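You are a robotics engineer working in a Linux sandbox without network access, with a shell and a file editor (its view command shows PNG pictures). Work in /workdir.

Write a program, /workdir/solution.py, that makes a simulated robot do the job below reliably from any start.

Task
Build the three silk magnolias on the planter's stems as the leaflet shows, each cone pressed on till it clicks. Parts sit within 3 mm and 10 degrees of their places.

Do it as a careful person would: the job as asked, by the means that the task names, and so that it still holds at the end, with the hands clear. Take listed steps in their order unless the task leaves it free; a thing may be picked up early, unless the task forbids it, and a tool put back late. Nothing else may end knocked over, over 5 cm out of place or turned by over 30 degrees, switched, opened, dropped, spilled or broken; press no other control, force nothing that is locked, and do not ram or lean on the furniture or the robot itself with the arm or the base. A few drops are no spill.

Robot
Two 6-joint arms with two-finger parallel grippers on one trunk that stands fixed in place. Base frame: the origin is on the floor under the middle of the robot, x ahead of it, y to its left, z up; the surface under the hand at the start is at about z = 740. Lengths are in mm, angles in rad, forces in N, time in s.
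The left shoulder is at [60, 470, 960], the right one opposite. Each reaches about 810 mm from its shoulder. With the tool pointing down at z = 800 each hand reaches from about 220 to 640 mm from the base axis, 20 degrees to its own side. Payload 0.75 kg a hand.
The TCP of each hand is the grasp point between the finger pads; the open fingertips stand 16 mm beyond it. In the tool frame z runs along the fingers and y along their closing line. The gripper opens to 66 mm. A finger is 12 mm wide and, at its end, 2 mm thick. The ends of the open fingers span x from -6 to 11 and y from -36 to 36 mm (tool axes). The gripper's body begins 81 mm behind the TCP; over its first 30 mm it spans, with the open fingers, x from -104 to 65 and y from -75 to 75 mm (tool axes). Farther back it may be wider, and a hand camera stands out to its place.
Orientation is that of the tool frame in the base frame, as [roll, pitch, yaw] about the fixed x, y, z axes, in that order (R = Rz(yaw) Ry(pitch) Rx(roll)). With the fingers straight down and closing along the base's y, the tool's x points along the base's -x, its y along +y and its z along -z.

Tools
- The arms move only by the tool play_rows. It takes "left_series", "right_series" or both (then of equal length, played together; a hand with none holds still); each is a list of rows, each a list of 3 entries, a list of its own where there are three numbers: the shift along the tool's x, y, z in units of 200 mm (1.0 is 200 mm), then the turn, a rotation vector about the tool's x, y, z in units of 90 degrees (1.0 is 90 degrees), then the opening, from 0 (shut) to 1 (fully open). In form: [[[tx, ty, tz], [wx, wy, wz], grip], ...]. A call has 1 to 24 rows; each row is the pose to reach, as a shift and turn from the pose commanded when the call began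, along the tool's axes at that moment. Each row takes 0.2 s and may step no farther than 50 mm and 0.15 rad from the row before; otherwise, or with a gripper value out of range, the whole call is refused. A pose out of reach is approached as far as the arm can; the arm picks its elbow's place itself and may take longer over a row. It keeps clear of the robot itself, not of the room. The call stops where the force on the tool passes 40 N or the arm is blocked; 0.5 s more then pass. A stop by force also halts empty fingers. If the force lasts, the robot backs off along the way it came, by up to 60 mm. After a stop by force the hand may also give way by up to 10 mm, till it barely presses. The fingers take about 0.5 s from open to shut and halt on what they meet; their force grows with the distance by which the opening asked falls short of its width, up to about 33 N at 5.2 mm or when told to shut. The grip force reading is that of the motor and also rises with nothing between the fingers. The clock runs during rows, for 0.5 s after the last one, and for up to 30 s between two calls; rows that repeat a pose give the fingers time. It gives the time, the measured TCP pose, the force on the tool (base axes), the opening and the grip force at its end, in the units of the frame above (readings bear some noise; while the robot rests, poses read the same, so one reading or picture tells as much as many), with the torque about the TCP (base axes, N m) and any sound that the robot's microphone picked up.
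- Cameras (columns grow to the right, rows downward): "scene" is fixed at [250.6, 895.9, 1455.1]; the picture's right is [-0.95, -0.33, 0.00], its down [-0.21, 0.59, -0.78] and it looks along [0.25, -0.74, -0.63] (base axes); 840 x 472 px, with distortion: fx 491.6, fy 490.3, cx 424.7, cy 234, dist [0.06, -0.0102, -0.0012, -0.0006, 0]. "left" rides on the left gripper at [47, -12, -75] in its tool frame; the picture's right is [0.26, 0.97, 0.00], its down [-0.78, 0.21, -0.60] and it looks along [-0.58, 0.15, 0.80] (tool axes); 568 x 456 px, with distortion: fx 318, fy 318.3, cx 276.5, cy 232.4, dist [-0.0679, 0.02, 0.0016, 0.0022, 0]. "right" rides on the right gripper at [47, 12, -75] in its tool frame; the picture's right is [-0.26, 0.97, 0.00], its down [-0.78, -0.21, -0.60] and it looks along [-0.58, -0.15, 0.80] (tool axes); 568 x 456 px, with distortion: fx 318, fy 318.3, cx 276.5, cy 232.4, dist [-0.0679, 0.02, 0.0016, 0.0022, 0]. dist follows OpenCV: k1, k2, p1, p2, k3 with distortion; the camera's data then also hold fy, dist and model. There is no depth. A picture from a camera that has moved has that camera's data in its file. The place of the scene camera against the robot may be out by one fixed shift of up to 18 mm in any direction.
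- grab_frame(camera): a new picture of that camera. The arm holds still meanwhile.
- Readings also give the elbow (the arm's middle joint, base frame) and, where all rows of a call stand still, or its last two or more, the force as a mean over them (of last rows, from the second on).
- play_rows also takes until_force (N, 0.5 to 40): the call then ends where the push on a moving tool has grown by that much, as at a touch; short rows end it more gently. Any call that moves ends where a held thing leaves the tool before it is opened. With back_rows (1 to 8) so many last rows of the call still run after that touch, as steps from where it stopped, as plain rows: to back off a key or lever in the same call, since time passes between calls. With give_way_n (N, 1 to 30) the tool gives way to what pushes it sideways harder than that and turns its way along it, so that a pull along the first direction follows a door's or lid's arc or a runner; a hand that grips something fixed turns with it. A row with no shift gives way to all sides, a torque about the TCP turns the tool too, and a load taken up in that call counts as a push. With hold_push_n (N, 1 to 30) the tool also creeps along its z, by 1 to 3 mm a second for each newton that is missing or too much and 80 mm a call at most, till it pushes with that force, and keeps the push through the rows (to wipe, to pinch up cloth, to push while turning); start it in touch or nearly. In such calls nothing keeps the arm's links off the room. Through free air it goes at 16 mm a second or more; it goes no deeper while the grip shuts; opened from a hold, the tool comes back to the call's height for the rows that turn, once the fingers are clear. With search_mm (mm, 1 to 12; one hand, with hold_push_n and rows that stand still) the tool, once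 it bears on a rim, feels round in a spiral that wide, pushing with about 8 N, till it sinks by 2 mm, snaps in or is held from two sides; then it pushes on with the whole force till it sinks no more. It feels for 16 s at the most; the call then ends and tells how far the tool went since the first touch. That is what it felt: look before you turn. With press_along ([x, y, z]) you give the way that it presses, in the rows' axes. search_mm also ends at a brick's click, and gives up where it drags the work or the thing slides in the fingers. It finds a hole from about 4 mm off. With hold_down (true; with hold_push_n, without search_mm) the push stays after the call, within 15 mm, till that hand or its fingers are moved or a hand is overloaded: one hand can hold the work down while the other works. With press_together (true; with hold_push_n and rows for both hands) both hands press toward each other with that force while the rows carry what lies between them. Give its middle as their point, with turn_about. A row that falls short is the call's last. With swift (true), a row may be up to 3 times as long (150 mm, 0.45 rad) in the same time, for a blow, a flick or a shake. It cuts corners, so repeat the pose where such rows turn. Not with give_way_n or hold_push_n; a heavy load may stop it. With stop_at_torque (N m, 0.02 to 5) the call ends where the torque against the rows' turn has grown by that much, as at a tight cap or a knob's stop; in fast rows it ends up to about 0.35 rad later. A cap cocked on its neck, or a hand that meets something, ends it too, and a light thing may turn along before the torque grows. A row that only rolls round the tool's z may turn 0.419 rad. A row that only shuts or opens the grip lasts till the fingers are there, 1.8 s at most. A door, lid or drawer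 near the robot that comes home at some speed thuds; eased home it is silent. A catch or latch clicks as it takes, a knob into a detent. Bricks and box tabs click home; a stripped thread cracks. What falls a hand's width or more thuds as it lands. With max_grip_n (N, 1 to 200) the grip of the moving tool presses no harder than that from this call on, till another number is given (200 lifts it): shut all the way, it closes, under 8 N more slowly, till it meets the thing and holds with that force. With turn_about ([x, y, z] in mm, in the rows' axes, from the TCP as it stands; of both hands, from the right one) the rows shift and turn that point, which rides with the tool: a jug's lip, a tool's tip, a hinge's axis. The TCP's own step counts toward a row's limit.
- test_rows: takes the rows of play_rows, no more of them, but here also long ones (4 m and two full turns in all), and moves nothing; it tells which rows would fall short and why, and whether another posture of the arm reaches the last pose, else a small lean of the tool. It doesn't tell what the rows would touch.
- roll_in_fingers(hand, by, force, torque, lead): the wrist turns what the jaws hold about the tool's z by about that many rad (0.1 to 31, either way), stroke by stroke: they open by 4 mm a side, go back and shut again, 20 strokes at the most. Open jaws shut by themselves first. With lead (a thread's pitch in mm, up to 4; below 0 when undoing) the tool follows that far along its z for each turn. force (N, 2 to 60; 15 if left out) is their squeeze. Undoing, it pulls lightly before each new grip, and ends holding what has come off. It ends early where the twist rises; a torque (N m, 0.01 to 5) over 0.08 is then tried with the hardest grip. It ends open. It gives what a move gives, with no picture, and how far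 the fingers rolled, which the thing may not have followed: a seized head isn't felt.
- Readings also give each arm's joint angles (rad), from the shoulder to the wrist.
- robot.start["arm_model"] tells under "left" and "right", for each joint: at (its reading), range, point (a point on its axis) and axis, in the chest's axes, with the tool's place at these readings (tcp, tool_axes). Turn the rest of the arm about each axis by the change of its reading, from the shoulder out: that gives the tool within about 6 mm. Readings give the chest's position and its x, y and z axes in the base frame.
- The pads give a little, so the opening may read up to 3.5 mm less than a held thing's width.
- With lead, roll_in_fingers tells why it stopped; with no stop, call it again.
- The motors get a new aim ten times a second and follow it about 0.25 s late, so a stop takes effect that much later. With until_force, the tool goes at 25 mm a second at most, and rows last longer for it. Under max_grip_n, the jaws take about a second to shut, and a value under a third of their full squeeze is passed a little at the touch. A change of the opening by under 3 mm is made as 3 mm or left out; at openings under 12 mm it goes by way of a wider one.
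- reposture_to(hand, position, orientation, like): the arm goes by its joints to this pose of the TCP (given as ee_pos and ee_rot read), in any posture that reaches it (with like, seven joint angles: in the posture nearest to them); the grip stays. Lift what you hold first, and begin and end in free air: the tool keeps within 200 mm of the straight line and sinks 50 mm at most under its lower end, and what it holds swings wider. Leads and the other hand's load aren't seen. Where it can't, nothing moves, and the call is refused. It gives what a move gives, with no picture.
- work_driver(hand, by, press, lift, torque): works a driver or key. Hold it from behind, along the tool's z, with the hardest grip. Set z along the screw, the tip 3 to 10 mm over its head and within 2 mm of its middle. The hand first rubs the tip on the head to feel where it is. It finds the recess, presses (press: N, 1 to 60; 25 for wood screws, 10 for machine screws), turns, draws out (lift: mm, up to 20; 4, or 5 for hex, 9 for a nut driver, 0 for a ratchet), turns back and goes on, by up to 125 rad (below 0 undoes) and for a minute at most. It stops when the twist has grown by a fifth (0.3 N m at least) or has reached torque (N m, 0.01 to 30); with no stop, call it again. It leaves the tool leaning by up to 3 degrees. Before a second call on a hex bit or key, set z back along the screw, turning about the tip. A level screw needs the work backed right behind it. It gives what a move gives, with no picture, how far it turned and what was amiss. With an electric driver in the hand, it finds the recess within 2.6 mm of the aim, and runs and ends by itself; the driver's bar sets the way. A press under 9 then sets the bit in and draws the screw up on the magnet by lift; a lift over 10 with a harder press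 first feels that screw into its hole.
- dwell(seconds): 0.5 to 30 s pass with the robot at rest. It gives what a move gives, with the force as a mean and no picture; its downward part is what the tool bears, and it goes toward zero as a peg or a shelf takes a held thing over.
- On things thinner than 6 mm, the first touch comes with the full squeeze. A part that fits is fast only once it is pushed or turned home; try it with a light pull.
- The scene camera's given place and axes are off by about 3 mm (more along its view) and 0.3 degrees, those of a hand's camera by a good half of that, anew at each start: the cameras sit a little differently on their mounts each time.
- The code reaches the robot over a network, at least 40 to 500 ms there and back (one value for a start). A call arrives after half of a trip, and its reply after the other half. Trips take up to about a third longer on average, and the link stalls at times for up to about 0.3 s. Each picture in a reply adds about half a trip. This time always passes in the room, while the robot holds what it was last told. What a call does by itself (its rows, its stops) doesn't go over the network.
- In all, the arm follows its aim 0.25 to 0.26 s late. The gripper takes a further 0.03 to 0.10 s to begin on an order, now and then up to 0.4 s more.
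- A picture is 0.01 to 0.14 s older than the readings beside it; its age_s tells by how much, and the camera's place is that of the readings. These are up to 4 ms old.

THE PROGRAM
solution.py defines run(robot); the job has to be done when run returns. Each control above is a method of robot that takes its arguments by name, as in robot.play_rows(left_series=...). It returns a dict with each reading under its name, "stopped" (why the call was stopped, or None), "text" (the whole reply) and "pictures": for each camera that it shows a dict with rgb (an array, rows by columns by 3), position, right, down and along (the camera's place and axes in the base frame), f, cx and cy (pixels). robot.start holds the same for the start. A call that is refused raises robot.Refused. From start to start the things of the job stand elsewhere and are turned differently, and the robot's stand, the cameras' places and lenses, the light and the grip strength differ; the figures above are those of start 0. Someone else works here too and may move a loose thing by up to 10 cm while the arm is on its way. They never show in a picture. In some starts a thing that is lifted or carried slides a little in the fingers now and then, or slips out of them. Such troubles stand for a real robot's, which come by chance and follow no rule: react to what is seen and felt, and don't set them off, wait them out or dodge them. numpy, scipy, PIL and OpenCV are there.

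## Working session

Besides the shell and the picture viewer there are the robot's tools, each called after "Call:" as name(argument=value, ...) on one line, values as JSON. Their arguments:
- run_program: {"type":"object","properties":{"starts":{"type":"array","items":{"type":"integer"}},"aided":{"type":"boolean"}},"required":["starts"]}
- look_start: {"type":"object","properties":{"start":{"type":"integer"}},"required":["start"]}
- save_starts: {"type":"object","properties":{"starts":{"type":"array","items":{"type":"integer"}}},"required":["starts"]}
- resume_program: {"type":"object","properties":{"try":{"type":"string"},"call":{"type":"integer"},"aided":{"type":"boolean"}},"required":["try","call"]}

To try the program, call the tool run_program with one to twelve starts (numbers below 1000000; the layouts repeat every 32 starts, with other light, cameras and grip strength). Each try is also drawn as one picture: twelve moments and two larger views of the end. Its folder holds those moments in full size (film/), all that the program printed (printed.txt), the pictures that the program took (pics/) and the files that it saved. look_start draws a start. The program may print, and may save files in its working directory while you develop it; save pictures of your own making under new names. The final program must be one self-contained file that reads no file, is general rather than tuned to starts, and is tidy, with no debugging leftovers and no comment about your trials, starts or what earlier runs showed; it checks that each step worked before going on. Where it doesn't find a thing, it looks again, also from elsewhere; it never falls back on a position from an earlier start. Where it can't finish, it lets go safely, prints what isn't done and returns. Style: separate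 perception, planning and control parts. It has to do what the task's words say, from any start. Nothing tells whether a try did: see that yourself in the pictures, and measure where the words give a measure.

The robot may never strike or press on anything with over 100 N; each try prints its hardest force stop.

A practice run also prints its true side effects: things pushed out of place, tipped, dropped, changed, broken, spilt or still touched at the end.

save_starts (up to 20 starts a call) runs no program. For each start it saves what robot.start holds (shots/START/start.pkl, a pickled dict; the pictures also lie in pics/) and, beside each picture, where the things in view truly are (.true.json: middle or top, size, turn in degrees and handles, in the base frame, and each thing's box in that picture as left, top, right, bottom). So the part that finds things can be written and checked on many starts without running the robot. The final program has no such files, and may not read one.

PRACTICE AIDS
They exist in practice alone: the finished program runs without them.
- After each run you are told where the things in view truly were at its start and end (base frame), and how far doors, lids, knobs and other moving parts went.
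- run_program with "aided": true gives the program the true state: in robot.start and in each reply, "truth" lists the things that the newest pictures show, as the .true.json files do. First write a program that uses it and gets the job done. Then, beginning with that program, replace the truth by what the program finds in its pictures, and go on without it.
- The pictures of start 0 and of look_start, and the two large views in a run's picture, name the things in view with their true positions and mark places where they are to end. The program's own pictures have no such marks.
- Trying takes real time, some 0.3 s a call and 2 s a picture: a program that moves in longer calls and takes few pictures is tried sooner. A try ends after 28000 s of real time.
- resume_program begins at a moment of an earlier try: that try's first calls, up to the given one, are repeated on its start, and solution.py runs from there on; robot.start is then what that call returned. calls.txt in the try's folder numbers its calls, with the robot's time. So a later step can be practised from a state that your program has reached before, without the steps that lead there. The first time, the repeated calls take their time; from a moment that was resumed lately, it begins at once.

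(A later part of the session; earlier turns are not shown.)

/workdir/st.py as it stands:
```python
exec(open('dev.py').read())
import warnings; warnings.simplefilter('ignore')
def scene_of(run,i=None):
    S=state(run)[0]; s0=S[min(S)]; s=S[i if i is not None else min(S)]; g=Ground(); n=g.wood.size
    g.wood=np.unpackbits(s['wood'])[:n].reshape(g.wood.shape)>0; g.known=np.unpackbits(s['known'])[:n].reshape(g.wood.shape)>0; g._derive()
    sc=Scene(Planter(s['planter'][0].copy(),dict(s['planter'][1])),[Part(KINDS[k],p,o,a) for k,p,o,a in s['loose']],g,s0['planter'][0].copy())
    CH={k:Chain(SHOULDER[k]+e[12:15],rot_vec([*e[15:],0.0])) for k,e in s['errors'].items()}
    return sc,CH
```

View /workdir/v/a.png

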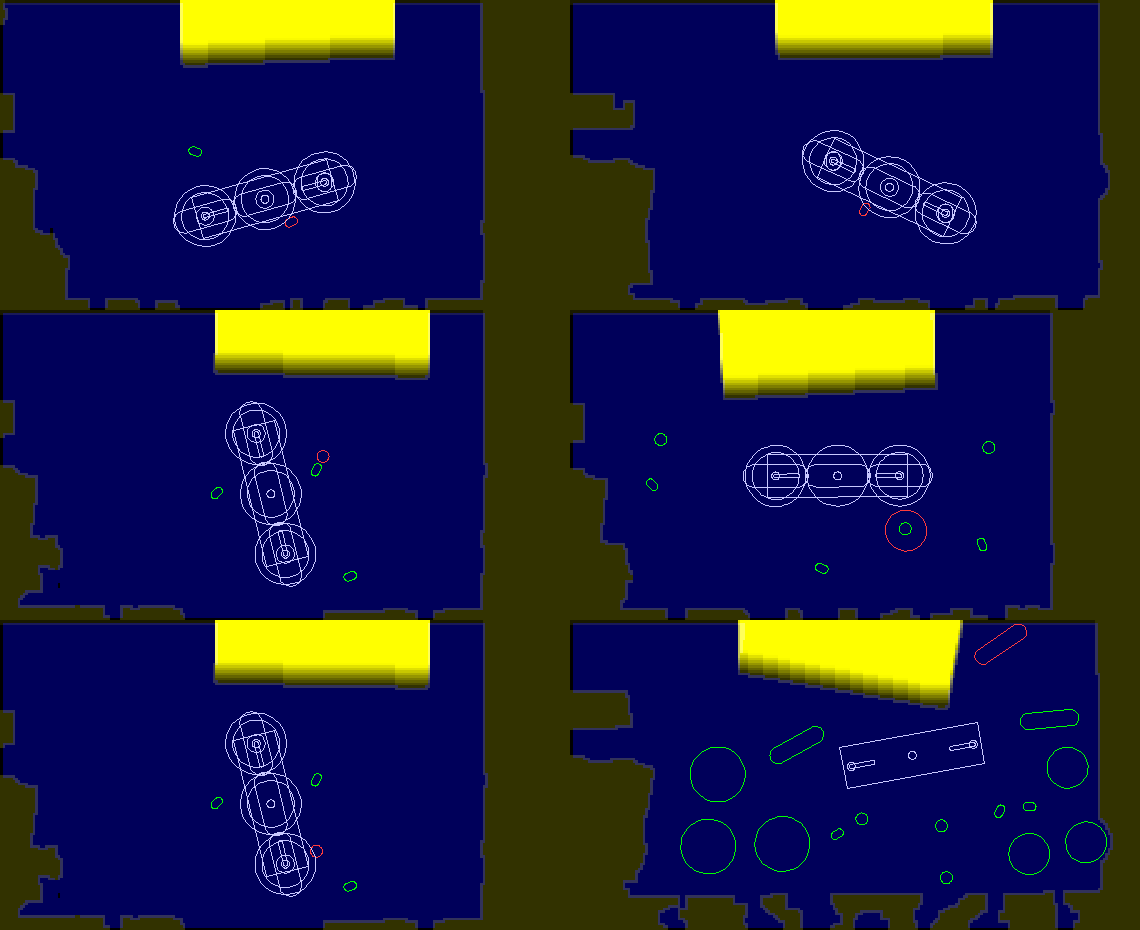

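```bash
cd /workdir && ls && wc -l src/* && tail -5 mc3.txt; ps aux | grep -c "mc.py"
```

```text
E_narrow.npy
E_wide.npy
ba.pkl
ba0.py
build.py
cache
cal27.py
calls.py
cmds.py
cones.pkl
cones.py
dev.py
draft.py
draw.py
e.py
e1.py
e2.py
e3.py
e4.py
e5.py
ed.py
exp
fr.py
grips.py
gz.py
hd.py
holds.pkl
kin_test.py
lint.py
mc.py
mc1.txt
mc2.txt
mc3.txt
mcv.py
mkholds.py
mkres.py
mkring.py
mm.py
mont.py
moved.py
o.txt
o1.txt
o2.txt
o3.txt
o_before.txt
o_new.txt
o_old.txt
obs.pkl
obs7.pkl
off.py
pa.sh
pics
plan_all.py
plot.py
prof.py
rests.py
rests2.py
rg.py
rings2.pkl
runs
scenes.pkl
shots
slides.py
solution.py
spins.py
src
src_old
src_run022
src_run025
src_run032
st.py
start0
stats.py
t.py
t1.py
t10.py
t2.py
t3.py
t4.py
t5.py
t6.py
t7.py
t77.py
t79.py
t8.py
t83.py
t9.py
t90.py
t_blk.py
t_body.py
t_cams.py
t_cast.py
t_leaf.py
t_noise.py
t_noise2.py
t_p2.py
t_p3.py
t_path.py
t_pull.py
t_reach.py
t_ref.py
t_short.py
t_surv.py
t_walk.py
tilts.py
tr.py
v
w1.txt
w2.txt
    17 src/00_head.py
   133 src/10_kinematics.py
   306 src/20_camera.py
   425 src/30_parts.py
   131 src/32_planter.py
    54 src/35_calibrate.py
   145 src/40_scene.py
   105 src/50_room.py
   314 src/52_moves.py
   207 src/54_strategy.py
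    52 src/56_lookouts.py
   263 src/60_arm.py
   421 src/62_hand.py
   208 src/70_job.py
  2781 total
ok 032_start97 225 narrow [ 452. -379.] [ 479.9 -331. ] D442 loc [-348. -120.] [2, 2, 2] n0 n>7 pl0 1s
ok 032_start99 435 cone [ 450. -198.] [ 393.  -257.1] D384 loc [-207.  189.] [4, 4, 4] c4 c>7 pl30 1s
ok 032_start95 257 narrow [ 375. -251.] [ 424.5 -245.4] D428 loc [-290.  146.] [2, 2, 2] n1 pl0 1s
ok 025_start86 181 wide [313. 122.] [324.8 184. ] D390 loc [177. 258.] [2, 2, 1] w4 pl0 1s
ok 032_start96 309 narrow [397. -98.] [ 341.7 -109.7] D457 loc [-266.  167.] [3, 2, 2] n1 pl44 1s
2
```

```bash
cd /workdir; cat build.py
```

```text
import sys,glob
# usage: build.py [dev main files...]  -> solution.py
src=''.join(open(f).read() for f in sorted(glob.glob('/workdir/src/*.py')))
for f in sys.argv[1:]: src+='\n'+open(f).read()
open('/workdir/solution.py','w').write(src.rstrip()+'\n'); compile(src,'solution.py','exec')
```

```bash
cd /workdir && python3 build.py && python3 lint.py; cat src/00_head.py src/70_job.py src/54_strategy.py
```

```text
never loaded: ['__init__', '__str__', '_']
undefined: set()
blank runs: [] single before banner []
"""Builds the three silk magnolias on the planter's stems.

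Lengths are in mm and angles in rad, in the robot's base frame.
"""
from collections import Counter
from contextlib import suppress
from dataclasses import dataclass, field, replace
from functools import cache, cached_property
from itertools import permutations, product

import cv2
import numpy as np
from scipy import ndimage
from scipy.cluster.hierarchy import fclusterdata
from scipy.interpolate import CubicSpline
from scipy.optimize import minimize
from scipy.spatial.transform import Rotation


# =============================================================================
# Control: the job
# =============================================================================

FAULTS = (Trouble, ValueError, cv2.error)     # the last two come of pictures that defy the fits


class Job:
    MOST_TROUBLES = 25
    MOST_STEPS = 80
    MOST_RETHINKS = 2       # how often everything is looked at afresh when no step is found
    MOST_SHIFTS = 7
    MOST_PULLS = 6

    def __init__(self, robot):
        self.scene = Scene()
        self.arms = {}
        self.arms.update({side: Arm(robot, side, self.arms) for side in SIDES})
        self.hands = {side: Hand(arm, self.scene, self.chains) for side, arm in self.arms.items()}
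        self.lookouts = None
        self.planter_in_doubt = False
        self.sought = Counter()     # the parts that were still missing after the last search
        self.surveys = self.shifts = self.pulls = 0

    def chains(self):
        return {side: arm.mount.chain for side, arm in self.arms.items()}

    def use(self, side):
        """The hand that is to work; the other one is parked."""
        for other in SIDES:
            if other != side:
                self.hands[other].park()
        return self.hands[side]

    # ---- looking

    def survey(self):
        """Looks over the table with each hand, calibrates the arms, and finds the planter and the parts.

        Each time it is tried again, it looks from other places."""
        views, change = {}, np.multiply((-15, 6, 10, 8, 0), (0, 1, -0.5, 2)[self.surveys % 4])
        self.surveys += 1
        for side, arm in self.arms.items():
            arm.anchor()
            arm.glide([lookout(side, *REST)], 1.5, FULL_OPENING)
        for side, arm in self.arms.items():
            views[side] = []
            arm.anchor()
            for values in SURVEY:
                arm.glide([lookout(side, *(values + change))], 1.2)
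                views[side].append(arm.look())
            arm.glide([lookout(side, 400, 25, 1080, -120, -25), lookout(side, *REST)], 1.5)
            balance_colours(arm.mount, views[side])
        sightings = Sightings(views["left"] + views["right"])
        if len(sightings.holes) < 20 or calibrate([arm.mount for arm in self.arms.values()], sightings) > 1.0:
            raise Trouble("the pictures don't agree on where the parts lie")
        self.lookouts = Lookouts({side: views[side][0] for side in SIDES})
        self.scene.planter = find_planter(sightings.views)
        if self.scene.planter is None:
            raise Trouble("the planter is not to be seen")
        self.scene.home = self.scene.planter.pose.copy()
        for view in sightings.views:
            self.scene.ground.add_view(view, self.scene.planter)
        self.scene.note_parts(sightings.parts())
        self.seek_parts(sightings)

    def look_at(self, points, weights, eyes):
        """Takes the picture that shows most of the points, from none of the places in `eyes`."""
        side, posture, seen, eye = self.lookouts.best(self.scene, points, weights, eyes)
        eyes.append(eye)
        self.use(side).withdraw()
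        self.arms[side].travel(Room(self.scene), posture, FULL_OPENING)
        view = self.arms[side].look()
        self.scene.ground.add_view(view, self.scene.planter)
        self.scene.forget_gone(view)
        return view, seen

    def seek_parts(self, sightings, pictures=10):
        """Looks where the table has been seen least, till no part is missing."""
        ground, eyes = self.scene.ground, []
        for _ in range(pictures):
            for place in sightings.unconfirmed(self.scene.loose):
                ground.doubt(place, 20, 40.0)
            if not self.scene.missing():
                break
            points, weights = ground.wanted_points()
            sightings.add(self.look_at(points, weights, eyes)[0])
            self.scene.note_parts(sightings.parts())
        self.sought = self.scene.missing()

    def measure_planter(self):
        """Measures the planter afresh, with all that lies round it."""
        scene, eyes, sightings = self.scene, [], Sightings()
        points = level_grid((-180, -75), (181, 76), 30.0, Planter.SOIL[2]).reshape(-1, 3)
        points, weights = scene.planter.foot + points @ scene.planter.axes.T, np.ones(len(points))
        for count in range(10):
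            view, seen = self.look_at(points, weights, eyes)
            weights[seen] *= 0.5
            sightings.add(view)
            planter = find_planter(sightings.views, scene.planter) if count >= 3 else None
            if planter:
                scene.planter = replace(planter, confirmed=True)
                scene.note_parts(sightings.parts())
                for hand in self.hands.values():
                    hand.pin_errors.clear()
                self.planter_in_doubt = False
                return
        raise Trouble("the planter is not to be seen")

    def trace(self, move):
        """Seeks a part that doesn't show on its pin; unless it lies on the table, it is on the pin after all."""
        planter = self.scene.planter
        missing = self.scene.missing()[move.part.sort]
        planter.add_layer(move.stem, -1)
        self.scene.ground.doubt(planter.tip(move.stem), 170, 10.0)
        try:
            self.seek_parts(Sightings(), 6)
        finally:
            if self.scene.missing()[move.part.sort] > missing:
                planter.add_layer(move.stem)

    # ---- working

    def next_step(self):
        """Brings what is known of the scene up to date, and plans the next step in it; None if there is none."""
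        for hand in self.hands.values():
            hand.free()
        if self.scene.planter is None:
            self.survey()
        elif self.planter_in_doubt:
            self.measure_planter()
        self.sought &= self.scene.missing()
        if self.scene.missing() - self.sought:
            self.seek_parts(Sightings())
        strategy = Strategy(self.scene, self.chains())
        return strategy.next_step(self.shifts < self.MOST_SHIFTS, self.pulls < self.MOST_PULLS)

    def perform(self, step):
        hand = self.use(step.side)
        if isinstance(step, Shift):
            self.shifts += 1
            self.planter_in_doubt = True
            hand.shift(step)
        elif isinstance(step, Pull):
            self.pulls += 1
            hand.pull(step)
        else:
            self.bring(hand, step)

    def bring(self, hand, move):
        try:
            hand.carry_out(move)
        except NotOnPin as doubt:
            print(doubt)
            self.trace(move)
        except Trouble as trouble:
            self.planter_in_doubt |= isinstance(trouble, PinLost)
            if not isinstance(trouble, Surprise):
                move.part.mishaps.append(move)
            raise

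    def work(self):
        troubles = rethinks = 0
        for _ in range(self.MOST_STEPS):
            try:
                step = self.next_step()
                if step is not None:
                    self.perform(step)
                elif self.scene.planter.complete or rethinks == self.MOST_RETHINKS:
                    return
                else:
                    rethinks += 1
                    self.planter_in_doubt, self.sought = True, Counter()
            except FAULTS as trouble:
                print(trouble)
                troubles += 1
                if troubles > self.MOST_TROUBLES:
                    return

    def finish(self):
        """Lets go, takes the hands away and tells what is left undone."""
        for hand in self.hands.values():
            for attempt in range(5):
                try:
                    if hand.hold and attempt == 3:
                        hand.release()
                    hand.free()
                    hand.park()
                    break
                except FAULTS as trouble:
                    print(trouble)
        if self.scene.planter is None:
            print("Not done: none of the flowers is built.")
            return
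        for stem in STEMS:
            wanted = self.scene.planter.wanted(stem)
            if wanted:
                print(f"Not done: stem {stem + 2} still lacks:", ", ".join(map(str, wanted)))


def run(robot):
    job = Job(robot)
    try:
        job.work()
    finally:
        job.finish()


# =============================================================================
# Planning: what to do next
# =============================================================================

@dataclass(eq=False)
class Shift:
    """One arm lifts an end of the planter a little by its pin, and draws it along; the other end trails."""
    planter: Planter
    stem: int
    way: np.ndarray
    side: str = None
    axes: np.ndarray = None     # the hand's as it takes the pin
    stroke: np.ndarray = None   # how far the joints turn as it draws

    HOVER = 35.0
    OPENING = 20.0
    STRETCHED = 1.1             # the elbow's angle below which its friction may stop the move

    @property
    def grip_point(self):
        return self.planter.tip(self.stem) - UP * (11.0 if self.planter.layers[self.stem] < 3 else 6.5)

    @cached_property
    def poses(self):
        """Those that the planter passes through."""
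        half, poses = Planter.BOX[0], []
        outward = self.stem * self.planter.axes[:, 0]
        heel = self.planter.foot - half * outward
        for share in (0.25, 0.5, 0.75, 1.0):
            pin = self.planter.foot + Planter.STEM_SPACING * self.stem * self.planter.axes[:, 0] + share * self.way
            turned = unit(pin - heel)
            middle = pin - Planter.STEM_SPACING * turned
            heel = middle - half * turned
            poses.append(np.r_[middle[:2], self.planter.pose[2] + wrap(bearing(turned) - bearing(outward))])
        return poses

    @property
    def outcome(self):
        return Planter(self.poses[-1], self.planter.layers)


class Strategy:
    """Follows the leaflet layer by layer, and first clears up whatever would hinder that."""

    def __init__(self, scene, chains):
        self.scene, self.planner = scene, Planner(scene, chains)
        self.alone = self.planner.supposing(loose=[])       # as if a part had no neighbours

    def next_step(self, may_shift, may_pull):
        """The next Move, Pull or Shift, or None if nothing more can be done."""
        return ((may_pull and self.retrieval()) or (may_shift and self.rearrangement(6.0)) or self.rescue()
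                or self.assembly() or (may_shift and self.rearrangement(2.5)) or None)

    def wanted_parts(self):
        sorts = {part.sort for stem in STEMS for part in self.scene.planter.wanted(stem)}
        return [part for part in self.scene.loose if part.sort in sorts]

    def assembly(self):
        """The next move for the lowest layer that can go on."""
        planter, planner = self.scene.planter, self.planner
        for layer, kind in enumerate(LAYERS):
            stems = [stem for stem in STEMS if planter.layers[stem] == layer]
            pairs = [(part, stem) for stem in stems for part in self.scene.loose
                     if part.sort == planter.place(stem, kind).sort]
            costs = {pair: min(move.cost, 12) if (move := planner.direct(*pair)) else 12 for pair in pairs}

            def outlook(pair):
                """The cost of the whole layer if it begins with this pair."""
                parts, rest = list({p for p, _ in pairs} - {pair[0]}), [s for s in stems if s != pair[1]]
                return costs[pair] + min(sum(costs.get(other, 30) for other in zip(order, rest))
                                         for order in permutations(parts + [None] * len(rest), len(rest)))

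            pairs.sort(key=lambda pair: outlook(pair) + 0.1 * costs[pair])
            for group in ([pair for pair in pairs if pair[1]], [pair for pair in pairs if not pair[1]]):
                for part, stem in group:
                    if move := planner.move_for(part, stem):
                        return move
                for part, stem in group:
                    if move := planner.make_room(part, lambda other: other.move_for(part, stem)):
                        return move
        return None

    def retrieval(self):
        """The pull on a part that lies too far off to be taken, or a move that clears its way; or None."""
        bare = self.alone.supposing(planter=None)
        for part in self.wanted_parts():
            if part.kind.lobes and bare.table_costs(part).min() > 12:
                if step := self.planner.pull(part) or self.planner.make_room(part, lambda other: other.pull(part)):
                    return step
        return None

    def rescue(self):
        """The move that takes a part from where the growing flowers would shut it in, or None."""
        for part in self.wanted_parts():
            now = self.alone.table_costs(part).min()
            if part.relays == 0 and self.alone.when_due(part.kind).table_costs(part).min() > now + 2.5:
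                move = self.planner.relay(part) or self.planner.make_room(part, lambda other: other.relay(part))
                if move:
                    return move
        return None

    @staticmethod
    def hindrances(planner, parts):
        """What it costs to take each of the parts, and to serve each stem."""
        for part in parts:
            yield planner.table_costs(part).min()
        for stem, kind in product(STEMS, (CONE, LEAF, NARROW, STAMEN)):
            if planner.scene.planter.layers[stem] <= LAYERS.index(kind):
                yield 4 * planner.when_due(kind).stem_costs(kind, stem).min()

    def rearrangement(self, limit):
        """If a part or a stem costs more than the limit: a shift of the planter, or a move that clears its way."""
        parts = self.wanted_parts()
        costs = list(self.hindrances(self.alone, parts))
        if max(costs, default=0) < limit:
            return None
        stuck = [part for part, cost in zip(parts, costs) if cost >= limit]
        for shift, swept, blockers in self.remedies(stuck, min(max(costs) - limit / 3, 14.0)):
            if not blockers:
                return shift
            for part in blockers:
                def clear(planner):
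                    return planner.relay(part, shunned=[np.add(block, [0, 0, 0, 0, 0, 15, 0]) for block in swept])
                if move := clear(self.planner) or self.planner.make_room(part, clear):
                    return move
        return None

    def walks(self):
        """Series of shifts: one end of the planter is drawn any way, and then the other may be swung after it."""
        planter = self.scene.planter
        ends = [stem for stem in (-1, 1) if planter.layers[stem] <= LAYERS.index(STAMEN)]
        for stem, length, angle in product(ends, (28, 42, 58, 76, 96, 118), deg(np.arange(-150, 151, 30))):
            first = Shift(planter, stem, length * stem * heading(planter.pose[2] + angle))
            yield [first]
            for swing in (-105, -80, -55, -30, 30, 55, 80, 105) if -stem in ends else ():
                yield [first, Shift(first.outcome, -stem, swing * first.outcome.axes[:, 1])]

    def open_walks(self, stuck):
        """The walks that stay on the bare table: (effort, shifts, swept blocks, parts in their way)."""
        scene = self.scene
        outline = level_grid((-150, -50), (151, 51), 10.0, 0.0).reshape(-1, 3)
        rims = np.array([part.middle + circle(16) * [part.kind.radius, 16 if part.kind is LEAF else part.kind.radius, 0]
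                         @ rot_z(part.yaw).T for part in scene.loose]).reshape(-1, 16, 3)
        for shifts in self.walks():
            poses = [pose for shift in shifts for pose in shift.poses[1::2]]
            change = poses[-1] - scene.home
            under = np.array([[*pose[:2], 0] + outline @ rot_z(pose[2]).T for pose in poses])
            if abs(change[2]) < deg(26) and scene.ground.level[scene.ground.cells(under)].all():
                swept = [box_block(pose) for pose in poses]
                blockers = [part for part, gap in zip(scene.loose, nearest_block(rims, swept).min(1)) if gap < 8]
                if not set(blockers) & set(stuck):
                    effort = (np.linalg.norm(change[:2]) / 40) ** 2 + abs(change[2]) / deg(15) + 2 * len(blockers)
                    effort += sum(1 + np.linalg.norm(shift.way) / 100 for shift in shifts)
                    effort += 2.5 * (np.linalg.norm(change[:2]) > 45)
                    yield effort, shifts, swept, blockers

    def choose_grip(self, shift):
        """Settles the arm, the hand's axes and the joints' stroke for a shift, and returns their cost.

        Where the elbow is nearly stretched, friction reads as a great force if it turns against the
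        shoulder; the hand then draws by swinging down, while the pin swivels between the fingers."""
        azimuths, tilts = np.meshgrid(AZIMUTHS[::2], deg(np.arange(0, 71, 10)))
        axes, ends = hand_axes(azimuths, tilts), []
        for planter, way in ((shift.planter, 0.0), (shift.outcome, shift.way)):
            room = Room(replace(self.scene, planter=planter), without_stem=shift.stem)
            positions = shift.grip_point + way - axes @ PAD
            ends.append((self.planner.pose_costs(room, Shift.OPENING, positions, axes, (0.0, Shift.HOVER)),
                         np.array([self.planner.chains[side].inverse(positions, axes) for side in SIDES])))
        (first_costs, first), (last_costs, last) = ends
        options = []
        for swing in range(3):
            stroke = last[:, :len(tilts) - swing] - first[:, swing:]
            elbow = first[:, swing:, :, 2] + np.minimum(stroke[..., 2], 0)
            rising = (stroke[..., 1] < 0) & (stroke[..., 2] < -0.005)
            costs = (first_costs[:, swing:] + last_costs[:, :len(tilts) - swing] + 0.8 * swing
                     + ((tilts[swing:] - deg(25)) / deg(35)) ** 2
                     + np.minimum(np.exp((1.25 - elbow) / 0.1), 8.0 - 3 * elbow))
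            costs[(abs(stroke).max(-1) > 1.0) | (~rising & (elbow < Shift.STRETCHED))] = np.inf
            best = cheapest(costs)
            options.append((costs[best], SIDES[best[0]], axes[swing:][best[1:]], stroke[best]))
        cost, shift.side, shift.axes, shift.stroke = min(options, key=lambda option: option[0])
        return cost

    def remedies(self, stuck, limit):
        """The best few walks that free the stuck parts, and after which nothing costs as much as the limit:
        (first shift, swept blocks, parts in their way)."""
        found, grip_cost, parts = [], cache(self.choose_grip), self.wanted_parts()
        for effort, shifts, swept, blockers in sorted(self.open_walks(stuck), key=lambda walk: walk[0]):
            if len(found) >= 3 and effort + 5 > found[0][0]:
                break
            if np.isinf(grip_cost(shifts[0])):
                continue
            near = [part for part in parts if part not in blockers + stuck
                    and nearest_block(part.middle, swept[-1:]) < 130]
            costs = [0.0]
            for cost in self.hindrances(self.alone.supposing(planter=shifts[-1].outcome), stuck + near):
                costs.append(cost)
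                if cost >= limit:
                    break
            else:
                total = effort + 1.5 * max(costs) + 0.7 * sum(map(grip_cost, shifts))
                if np.isfinite(total):
                    found.append((total, shifts[0], swept, blockers))
                    found.sort(key=lambda remedy: remedy[0])
        return [remedy[1:] for remedy in found[:4]]
```

```bash
cd /workdir && cat src/62_hand.py
```

```text
# =============================================================================
# Control: what a hand does with the parts
# =============================================================================

class PinLost(Trouble):
    """A pin isn't where it was measured."""


class Surprise(Trouble):
    """Things are otherwise than a move was planned for, which is no fault of that move."""


class NotOnPin(Trouble):
    """A part that was let go of at a pin doesn't show on it."""


class Hand:
    """The steps of the work, for one arm; each checks its outcome and raises Trouble if that is amiss."""

    PIN_GAP = 3.0                   # between a held part and the pin while they are lined up
    TURN_TOLERANCE = deg(4)
    PRESSES = range(8, 29, 4)       # N, on a cone

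    def __init__(self, arm, scene, chains):
        self.arm, self.scene, self.chains = arm, scene, chains
        self.move = None
        self.hold = None            # how the part sits in the fingers
        self.first_hold = None      # how it sat as they shut
        self.clear_height = 0.0     # to which the tool must rise straight up before it goes elsewhere
        self.spots_tried = []       # blocks where laying down the held part has failed
        self.pin_errors = {}        # by stem: how far this arm has found the pin from where it was expected

    @property
    def held(self):
        return self.hold.part_at(*self.arm.pose)

    @property
    def planner(self):
        return Planner(self.scene, self.chains())

    def tip(self, stem):
        return self.scene.planter.tip(stem) + self.pin_errors.get(stem, 0.0)

    def carry_out(self, move):
        self.move = move
        if move.stem is not None and move.part.kind is CONE:
            self.sight_pin(move)
        self.take(move)
        if move.stem is None:
            self.lay(move)
        elif move.part.kind is CONE:
            self.press_on(move)
        else:
            self.thread(move)

    # ---- moving about

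    def roomy_opening(self, q, narrowest):
        """As wide an opening of the fingers as there is room for in a posture."""
        room, chain = Room(self.scene), self.arm.mount.chain
        return max([narrowest, *(width for width in (50.0, 38.0) if room.clearance(chain, q[None], width)[0] > 4)])

    def approach(self, position, axes, narrowest):
        """Brings the empty hand to a pose."""
        goal = self.arm.posture(position, axes)
        self.arm.travel(Room(self.scene), goal, self.roomy_opening(goal, narrowest))

    def withdraw(self):
        """Lifts the hand straight out from among the things."""
        position, axes = self.arm.pose
        if position[2] < self.clear_height - 5:
            try:
                self.arm.slide(np.r_[position[:2], self.clear_height], axes)
            except OutOfReach:
                self.arm.sink(position[2] - self.clear_height)
        self.clear_height = 0.0

    def close_on(self, position, axes, opening, lift=0.0):
        """Lowers the hand from where it hovers to a pose, and shuts the fingers.

        If a fingertip comes to rest on something first, the hand stays that high, or by `lift` higher."""
        arm = self.arm
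        self.clear_height = arm.pose[0][2]
        for rise, step in ((14.0, 12.0), (0.0, 5.0)):
            unloaded = arm.bearing_force
            arm.slide(position + UP * rise, axes, step, opening, free=rise > 0)
            if arm.pose[0][2] > position[2] + rise + 4 and arm.bearing_force > 10:
                raise Trouble("the hand has met something on its way down")
        for _ in range(4):
            above = arm.pose[0][2] - position[2]
            if above > 1.2 - lift and arm.bearing_force > unloaded + 2.5:
                position = position + UP * (above + lift)
                arm.relax()
                if lift:
                    arm.sink(-lift)
            arm.trim(PAD, position + axes @ PAD, 1.2, 1.2, 1)
        if arm.pose[0][2] > position[2] + 1.2:
            arm.relax()
        arm.grip(0.0)

    def park(self):
        self.withdraw()
        goal = lookout(self.arm.side, *REST)
        if abs(self.arm.q - goal).max() > 0.15:
            self.arm.travel(Room(self.scene), goal, FULL_OPENING)

    # ---- on the table

    def take(self, move):
        arm, part = self.arm, move.part
        opening = opening_for(part.kind, move.crosswise)
        position, axes = grasp_pose(part, move.azimuth, move.tilt)
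        self.approach(position + UP * HOVER, axes, opening)
        self.confirm(move)
        self.close_on(*grasp_pose(part, move.azimuth, move.tilt), opening, lift=1.0 if part.kind is CONE else 0.0)
        if not self.grips():
            arm.grip(opening)
            raise Trouble(f"the fingers missed the {part}")
        self.scene.loose.remove(part)
        self.hold = self.first_hold = Hold.of(part, *arm.pose).centred(not move.crosswise)
        self.withdraw()
        sidestep = find_sidestep(arm.mount.chain, Room(self.scene), arm.q, arm.width, self.hold.balls())
        if sidestep.any():
            arm.slide(arm.pose[0] + sidestep, arm.pose[1])
        self.inspect()

    def confirm(self, move):
        """Measures a part afresh from just over it, and checks that the move still suits it."""
        part, view = move.part, self.arm.look()
        found = refind(view, part)
        if found is None:
            self.scene.forget(part)
            raise Trouble(f"the {part} isn't where it was")
        shift, twist, known = found.middle - part.middle, wrap(found.yaw - part.yaw), len(self.scene.loose)
        part.origin, part.axes = found.origin, found.axes
        self.scene.forget_gone(view, but=part)
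        if (np.linalg.norm(shift) > 5 or abs(twist) > deg(15) or len(self.scene.loose) < known
                or not self.planner.can_take(move)):
            raise Surprise(f"the {part} or its neighbours lie otherwise than planned")

    def grips(self):
        """Whether the fingers are as far apart as the part is wide."""
        kind = self.move.part.kind
        return kind.width - 4.5 < self.arm.width < (kind.hub if self.move.crosswise else kind.width) + 2.5

    def inspect(self):
        """Measures how the part sits in the fingers."""
        part = self.hold.part
        if not self.grips():
            raise Trouble(f"the {part} has slipped")
        if part.kind is not CONE:
            view = self.arm.look()
            hold = fit_hold(view, self.hold)
            if hold is None:
                raise Trouble(f"the {part} doesn't sit well in the fingers")
            twist, match = find_turn([view], hold.part_at(*view.hand)) if part.kind.lobes else (0.0, 0.0)
            self.hold = replace(hold, axes=hold.axes @ rot_z(twist * (match > 0.3)))
        elif self.move.stem is not None:
            self.hold = fit_cone_hold(self.arm.look(), self.first_hold)
            swing = np.linalg.norm(log_rot(self.hold.axes @ self.first_hold.axes.T))
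            slide = np.linalg.norm(self.hold.middle - self.first_hold.middle)
            if (swing > deg(12) or slide > 2.4 or self.arm.width < CONE.width - 2.5) and part.relays < 5:
                raise Surprise("the cone has shifted in the fingers")

    def carry(self, origin, axes):
        """Brings the held part through the air to a pose."""
        goal = self.arm.posture(*self.hold.hand_pose(origin, axes))
        self.arm.travel(Room(self.scene), goal, load=self.hold.balls())

    def lay(self, move):
        """Lays the held part on the table; the hand goes as planned and no lower, however the part sits in it."""
        arm, part = self.arm, self.hold.part
        position, tool = grasp_pose(move.goal, settled(part.kind, move.azimuth), move.tilt)
        axes = tool @ self.hold.axes
        origin = move.goal.middle - axes[:, 2] * part.kind.hub / 2
        origin += UP * max(position[2] - self.hold.hand_pose(origin, axes)[0][2], 0)
        self.carry(origin + UP * HOVER, axes)
        self.clear_height = arm.pose[0][2]
        arm.slide(*self.hold.hand_pose(origin + UP * 10, axes), free=True)
        try:
            self.lower(origin, axes, 2)
        except Stopped:
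            if self.held.origin[2] > origin[2] + 10:
                raise
        laid = Part.lying(part.kind, part.pink, self.held.middle, self.held.yaw)
        self.scene.loose.append(replace(laid, relays=part.relays + 1, mishaps=part.mishaps))
        self.release()
        self.withdraw()

    def lower(self, origin, axes, tries=3):
        """Lowers the held part till it rests at its place; returns how far above that it stays."""
        for beyond in (1.0, 2.0, 2.0)[:tries]:
            self.arm.slide(*self.hold.hand_pose(origin - UP * beyond, axes), step=5, insist=True)
            if self.held.origin[2] < origin[2] + 1:
                break
        return self.held.origin[2] - origin[2]

    def release(self):
        """Opens the fingers; wider round a leaf pair, whose flange could wedge between their tips."""
        kind, self.hold = self.hold.part.kind, None
        self.arm.relax()
        self.arm.grip(30.0 if kind is LEAF else opening_for(kind, self.move.crosswise))

    def free(self):
        """Frees the hand after a step that went wrong: whatever it still holds is laid on the table."""
        if self.hold and self.arm.width < self.hold.part.kind.width - 6:
            self.scene.ground.doubt(self.held.middle, 150, 10.0)
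            self.release()
        self.withdraw()
        if self.hold:
            move = self.planner.set_down(self.move, self.spots_tried)
            if move is None:
                self.spots_tried = []
                raise Trouble(f"there is no place to lay the {self.hold.part}")
            self.spots_tried.append((*move.goal.middle[:2], 0, 0, 0, 5, 0))
            self.lay(move)
        self.spots_tried = []

    def pull(self, pull):
        """Draws a part closer by a leaf or petal; where it then lies has to be found out."""
        arm, part, axes = self.arm, pull.part, pull.axes
        run_up, way = Pull.RUN_UP * axes[:, 2], pull.goal.origin - part.origin
        self.approach(pull.position - run_up, axes, pull.opening)
        self.scene.forget(part)
        if is_gone(arm.look(), part):
            raise Trouble(f"the {part} isn't where it was")
        self.clear_height = pull.position[2] + HOVER
        arm.slide(pull.position, axes, 6, pull.opening)
        arm.trim(FINGERTIPS, pull.position + axes @ FINGERTIPS, 2.0, 1.5, 2)
        try:
            arm.grip(0.0)
            arm.slide(pull.position + way + UP * 2, axes, 4)
        finally:
            arm.grip(pull.opening)
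        arm.slide(arm.pose[0] - run_up, axes, 6)
        self.withdraw()

    # ---- on the stems

    def sight_pin(self, move):
        """Measures a pin with the empty hand, from where the cone will be held over it."""
        hold = Hold.of(move.part, *grasp_pose(move.part, move.azimuth, move.tilt))
        self.approach(*hold.hand_pose(self.tip(move.stem) + UP * PIN_HOVER, move.goal.axes), 38.0)
        tip = find_pin_over_stamens(self.arm.look(), self.tip(move.stem))
        if tip is None:
            raise PinLost("a pin doesn't show in its stamen ring")
        self.pin_errors[move.stem] = tip - self.scene.planter.tip(move.stem)

    def line_up(self, point, target, axes):
        """Brings a point (in tool axes) onto a target, while the held part has the given axes."""
        tool = axes @ self.hold.axes.T
        if np.linalg.norm(target - tool @ point - self.arm.pose[0]) > 4:
            self.arm.slide(target - tool @ point, tool, step=5)
        self.arm.trim(point, target, 0.8, 1.5, 5)

    def aim(self, stem, axes):
        """Measures a pin through the held part's hole, seeking round for it; tells whether it was seen."""
        hold = self.hold
        sight = hold.middle - self.arm.mount.place
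        beyond = hold.middle - sight / (sight @ hold.axes[:, 2]) * (hold.part.kind.hub / 2 + self.PIN_GAP)
        offsets, sightings = [np.zeros(3), *circle(6) * 3.5], 0
        while offsets and sightings < 3:
            self.line_up(beyond, self.tip(stem) + offsets.pop(0), axes)
            view = self.arm.look()
            centre = view.camera.at_height(view.camera.project(self.held.middle), self.tip(stem)[2])
            seen = find_pin_through_hole(view, centre)
            if seen is not None:
                self.pin_errors[stem] = seen - self.scene.planter.tip(stem)
                offsets, sightings = [np.zeros(3)] * int(np.linalg.norm(seen - centre) > 1.2), sightings + 1
        return sightings > 0

    def hover(self, stem, axes):
        """Brings the held part over a pin, turned so that the hand has room to lower it; returns its axes."""
        for attempt in range(4):
            turned = self.planner.turn_on_stem(self.move, self.hold, axes)
            if turned is None:
                break
            if attempt and np.allclose(turned, axes):
                return axes
            axes = turned
            self.carry(self.tip(stem) + UP * PIN_HOVER, axes)
            self.clear_height = self.arm.pose[0][2]
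            self.inspect()
        raise Trouble(f"the {self.hold.part} sits too far askew in the fingers")

    def enter(self, stem, axes):
        """Sets the held part's hole over the pin's tip, feeling round a little if it won't go on."""
        for offset in (*np.zeros((2, 3)), *circle(5) * 1.5):
            if self.hold.part.kind is not CONE and not self.aim(stem, axes) and not self.scene.planter.confirmed:
                raise PinLost("a pin doesn't show through the hole")
            self.line_up(self.hold.origin, self.tip(stem) + offset + UP * self.PIN_GAP, axes)
            if self.sink_on(self.tip(stem)[2]) and (self.hold.part.kind is not CONE or self.caps(stem)):
                return
            self.arm.slide(*self.hold.hand_pose(self.tip(stem) + UP * 7, axes), step=5)
            self.inspect()
            if self.planner.turn_on_stem(self.move, self.hold, axes) is None:
                raise Trouble(f"the {self.hold.part} sits too far askew in the fingers")
        raise PinLost(f"the {self.hold.part} won't go onto the pin")

    def sink_on(self, height):
        """Bears lightly on a pin's tip at this height; tells whether the held part goes over it."""
        self.arm.sink(self.held.origin[2] - height + 1, 6.0)
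        for needed in (-np.inf, 2.0, 3.0):
            if not needed < height - self.held.origin[2] < 4.5:
                break
            self.arm.sink(0.0, 4.0)
        return height - self.held.origin[2] >= 4.5

    def caps(self, stem):
        """Whether the held cone is over the pin, rather than pushed back or aside in the fingers."""
        self.inspect()
        miss = self.held.origin - self.tip(stem)
        return np.linalg.norm(miss[:2]) < 3.2 and miss[2] < -3.0

    def thread(self, move):
        stem, axes = move.stem, self.hover(move.stem, move.goal.axes)
        try:
            self.enter(stem, axes)
            if self.lower(np.r_[self.tip(stem)[:2], move.goal.origin[2]], axes) > 4.5:
                raise Trouble(f"the {move.part} sticks on the pin")
        except Trouble:
            if self.grips():    # else it has left the fingers, and may have slid down the pin
                raise
        self.leave(replace(move.goal, origin=np.r_[self.tip(stem)[:2], move.goal.origin[2]], axes=axes))

    def leave(self, goal):
        """Lets go of a part on its pin, and turns leaves or petals back if they spin as it does."""
        self.scene.planter.add_layer(self.move.stem)
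        for tries_left in range(8, -1, -1):
            if self.hold:
                self.release()
            self.withdraw()
            error = self.check(goal)
            if abs(error) < self.TURN_TOLERANCE:
                return
            if tries_left:
                with suppress(Trouble):     # whatever comes of it, the part is looked at again
                    self.turn_back(replace(goal, axes=rot_z(goal.yaw + error)), error)
        print(f"The {goal} stays turned by {np.degrees(error):.0f} degrees.")

    def check(self, goal):
        """Looks at a part that the hand has left on a pin, and tells how far it is turned from its place."""
        views = []
        self.arm.anchor()
        for rise in (0.0, 12.0, 12.0):
            if rise:
                self.arm.sink(-rise)
                self.arm.grip(self.roomy_opening(self.arm.q, self.arm.opening))
            views.append(self.arm.look())
            error = find_turn_on_pin(views, goal)
            if error is not None:
                return error
        raise NotOnPin(f"the {goal} doesn't show on its pin")

    def turn_back(self, placed, error):
        """Takes a part on its pin, and turns it back by as much of `error` as the arm has room for."""
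        arm, move = self.arm, self.move
        azimuth, tilt, twist = self.planner.turning_grasp(move, -error, bearing(arm.pose[1][:, 0]))
        position, axes = grasp_pose(placed, azimuth - placed.yaw, tilt)
        opening = opening_for(placed.kind)
        self.approach(position + UP * (self.tip(move.stem)[2] + PIN_HOVER - placed.origin[2]), axes, opening)
        self.close_on(position, axes, opening)
        self.hold, axes = Hold.of(placed, *arm.pose), rot_z(placed.yaw + twist)
        arm.slide(*self.hold.hand_pose(placed.origin + UP * 3, axes), step=4)
        self.lower(placed.origin, axes)

    def press_on(self, move):
        """Sets the cone on the pin and presses ever harder till it clicks."""
        arm = self.arm
        self.enter(move.stem, self.hover(move.stem, move.goal.axes))
        arm.heard = ""
        with suppress(Stopped):
            for force in self.PRESSES:
                arm.push(-UP * force)
                if "snap" in arm.heard or np.linalg.norm((self.held.origin - self.tip(move.stem))[:2]) > 5:
                    break
            arm.push(np.zeros(3))
        if "snap" not in arm.heard:
            raise Trouble("the cone didn't click")
        self.scene.planter.add_layer(move.stem)
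        self.release()
        self.withdraw()

    # ---- the planter

    def shift(self, shift):
        """Lifts an end of the planter just off the table by its pin, draws it along and sets it down."""
        arm, position = self.arm, shift.grip_point - shift.axes @ PAD
        self.approach(position + UP * Shift.HOVER, shift.axes, Shift.OPENING)
        self.close_on(position, shift.axes, Shift.OPENING)
        position, axes = arm.pose
        start = position + axes @ PAD

        def moved():
            return arm.pose[0] + arm.pose[1] @ PAD - start

        try:
            if not 3 < arm.width < 8:
                raise PinLost("the fingers missed the planter's pin")
            arm.push(UP * 3.5)
            arm.slide(position + UP * 6, axes, step=3)
            for force in (5.5, 7.5, 9.5, 11.5):
                if moved()[2] < 4:
                    arm.push(UP * force)
            aim = arm.q + shift.stroke
            arm.follow(np.linspace(arm.q, aim, int(np.linalg.norm(shift.way) / 2.5))[1:])
            aim, axes = arm.mount.chain.forward(aim)
            for _ in range(3 if arm.q[2] > Shift.STRETCHED else 0):
                short = shift.way + UP * 6 - moved()
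                if np.linalg.norm(short) > 7:
                    aim = aim + short / max(np.linalg.norm(short) / 12, 1)
                    arm.slide(aim, axes, step=3)
            arm.slide(arm.pose[0] - UP * moved()[2], arm.pose[1], step=3)
            arm.push(np.zeros(3))
        finally:
            self.scene.planter.pose = replace(shift, way=moved() * [1, 1, 0]).poses[-1]
            arm.relax()
            arm.grip(Shift.OPENING)
        self.withdraw()
```

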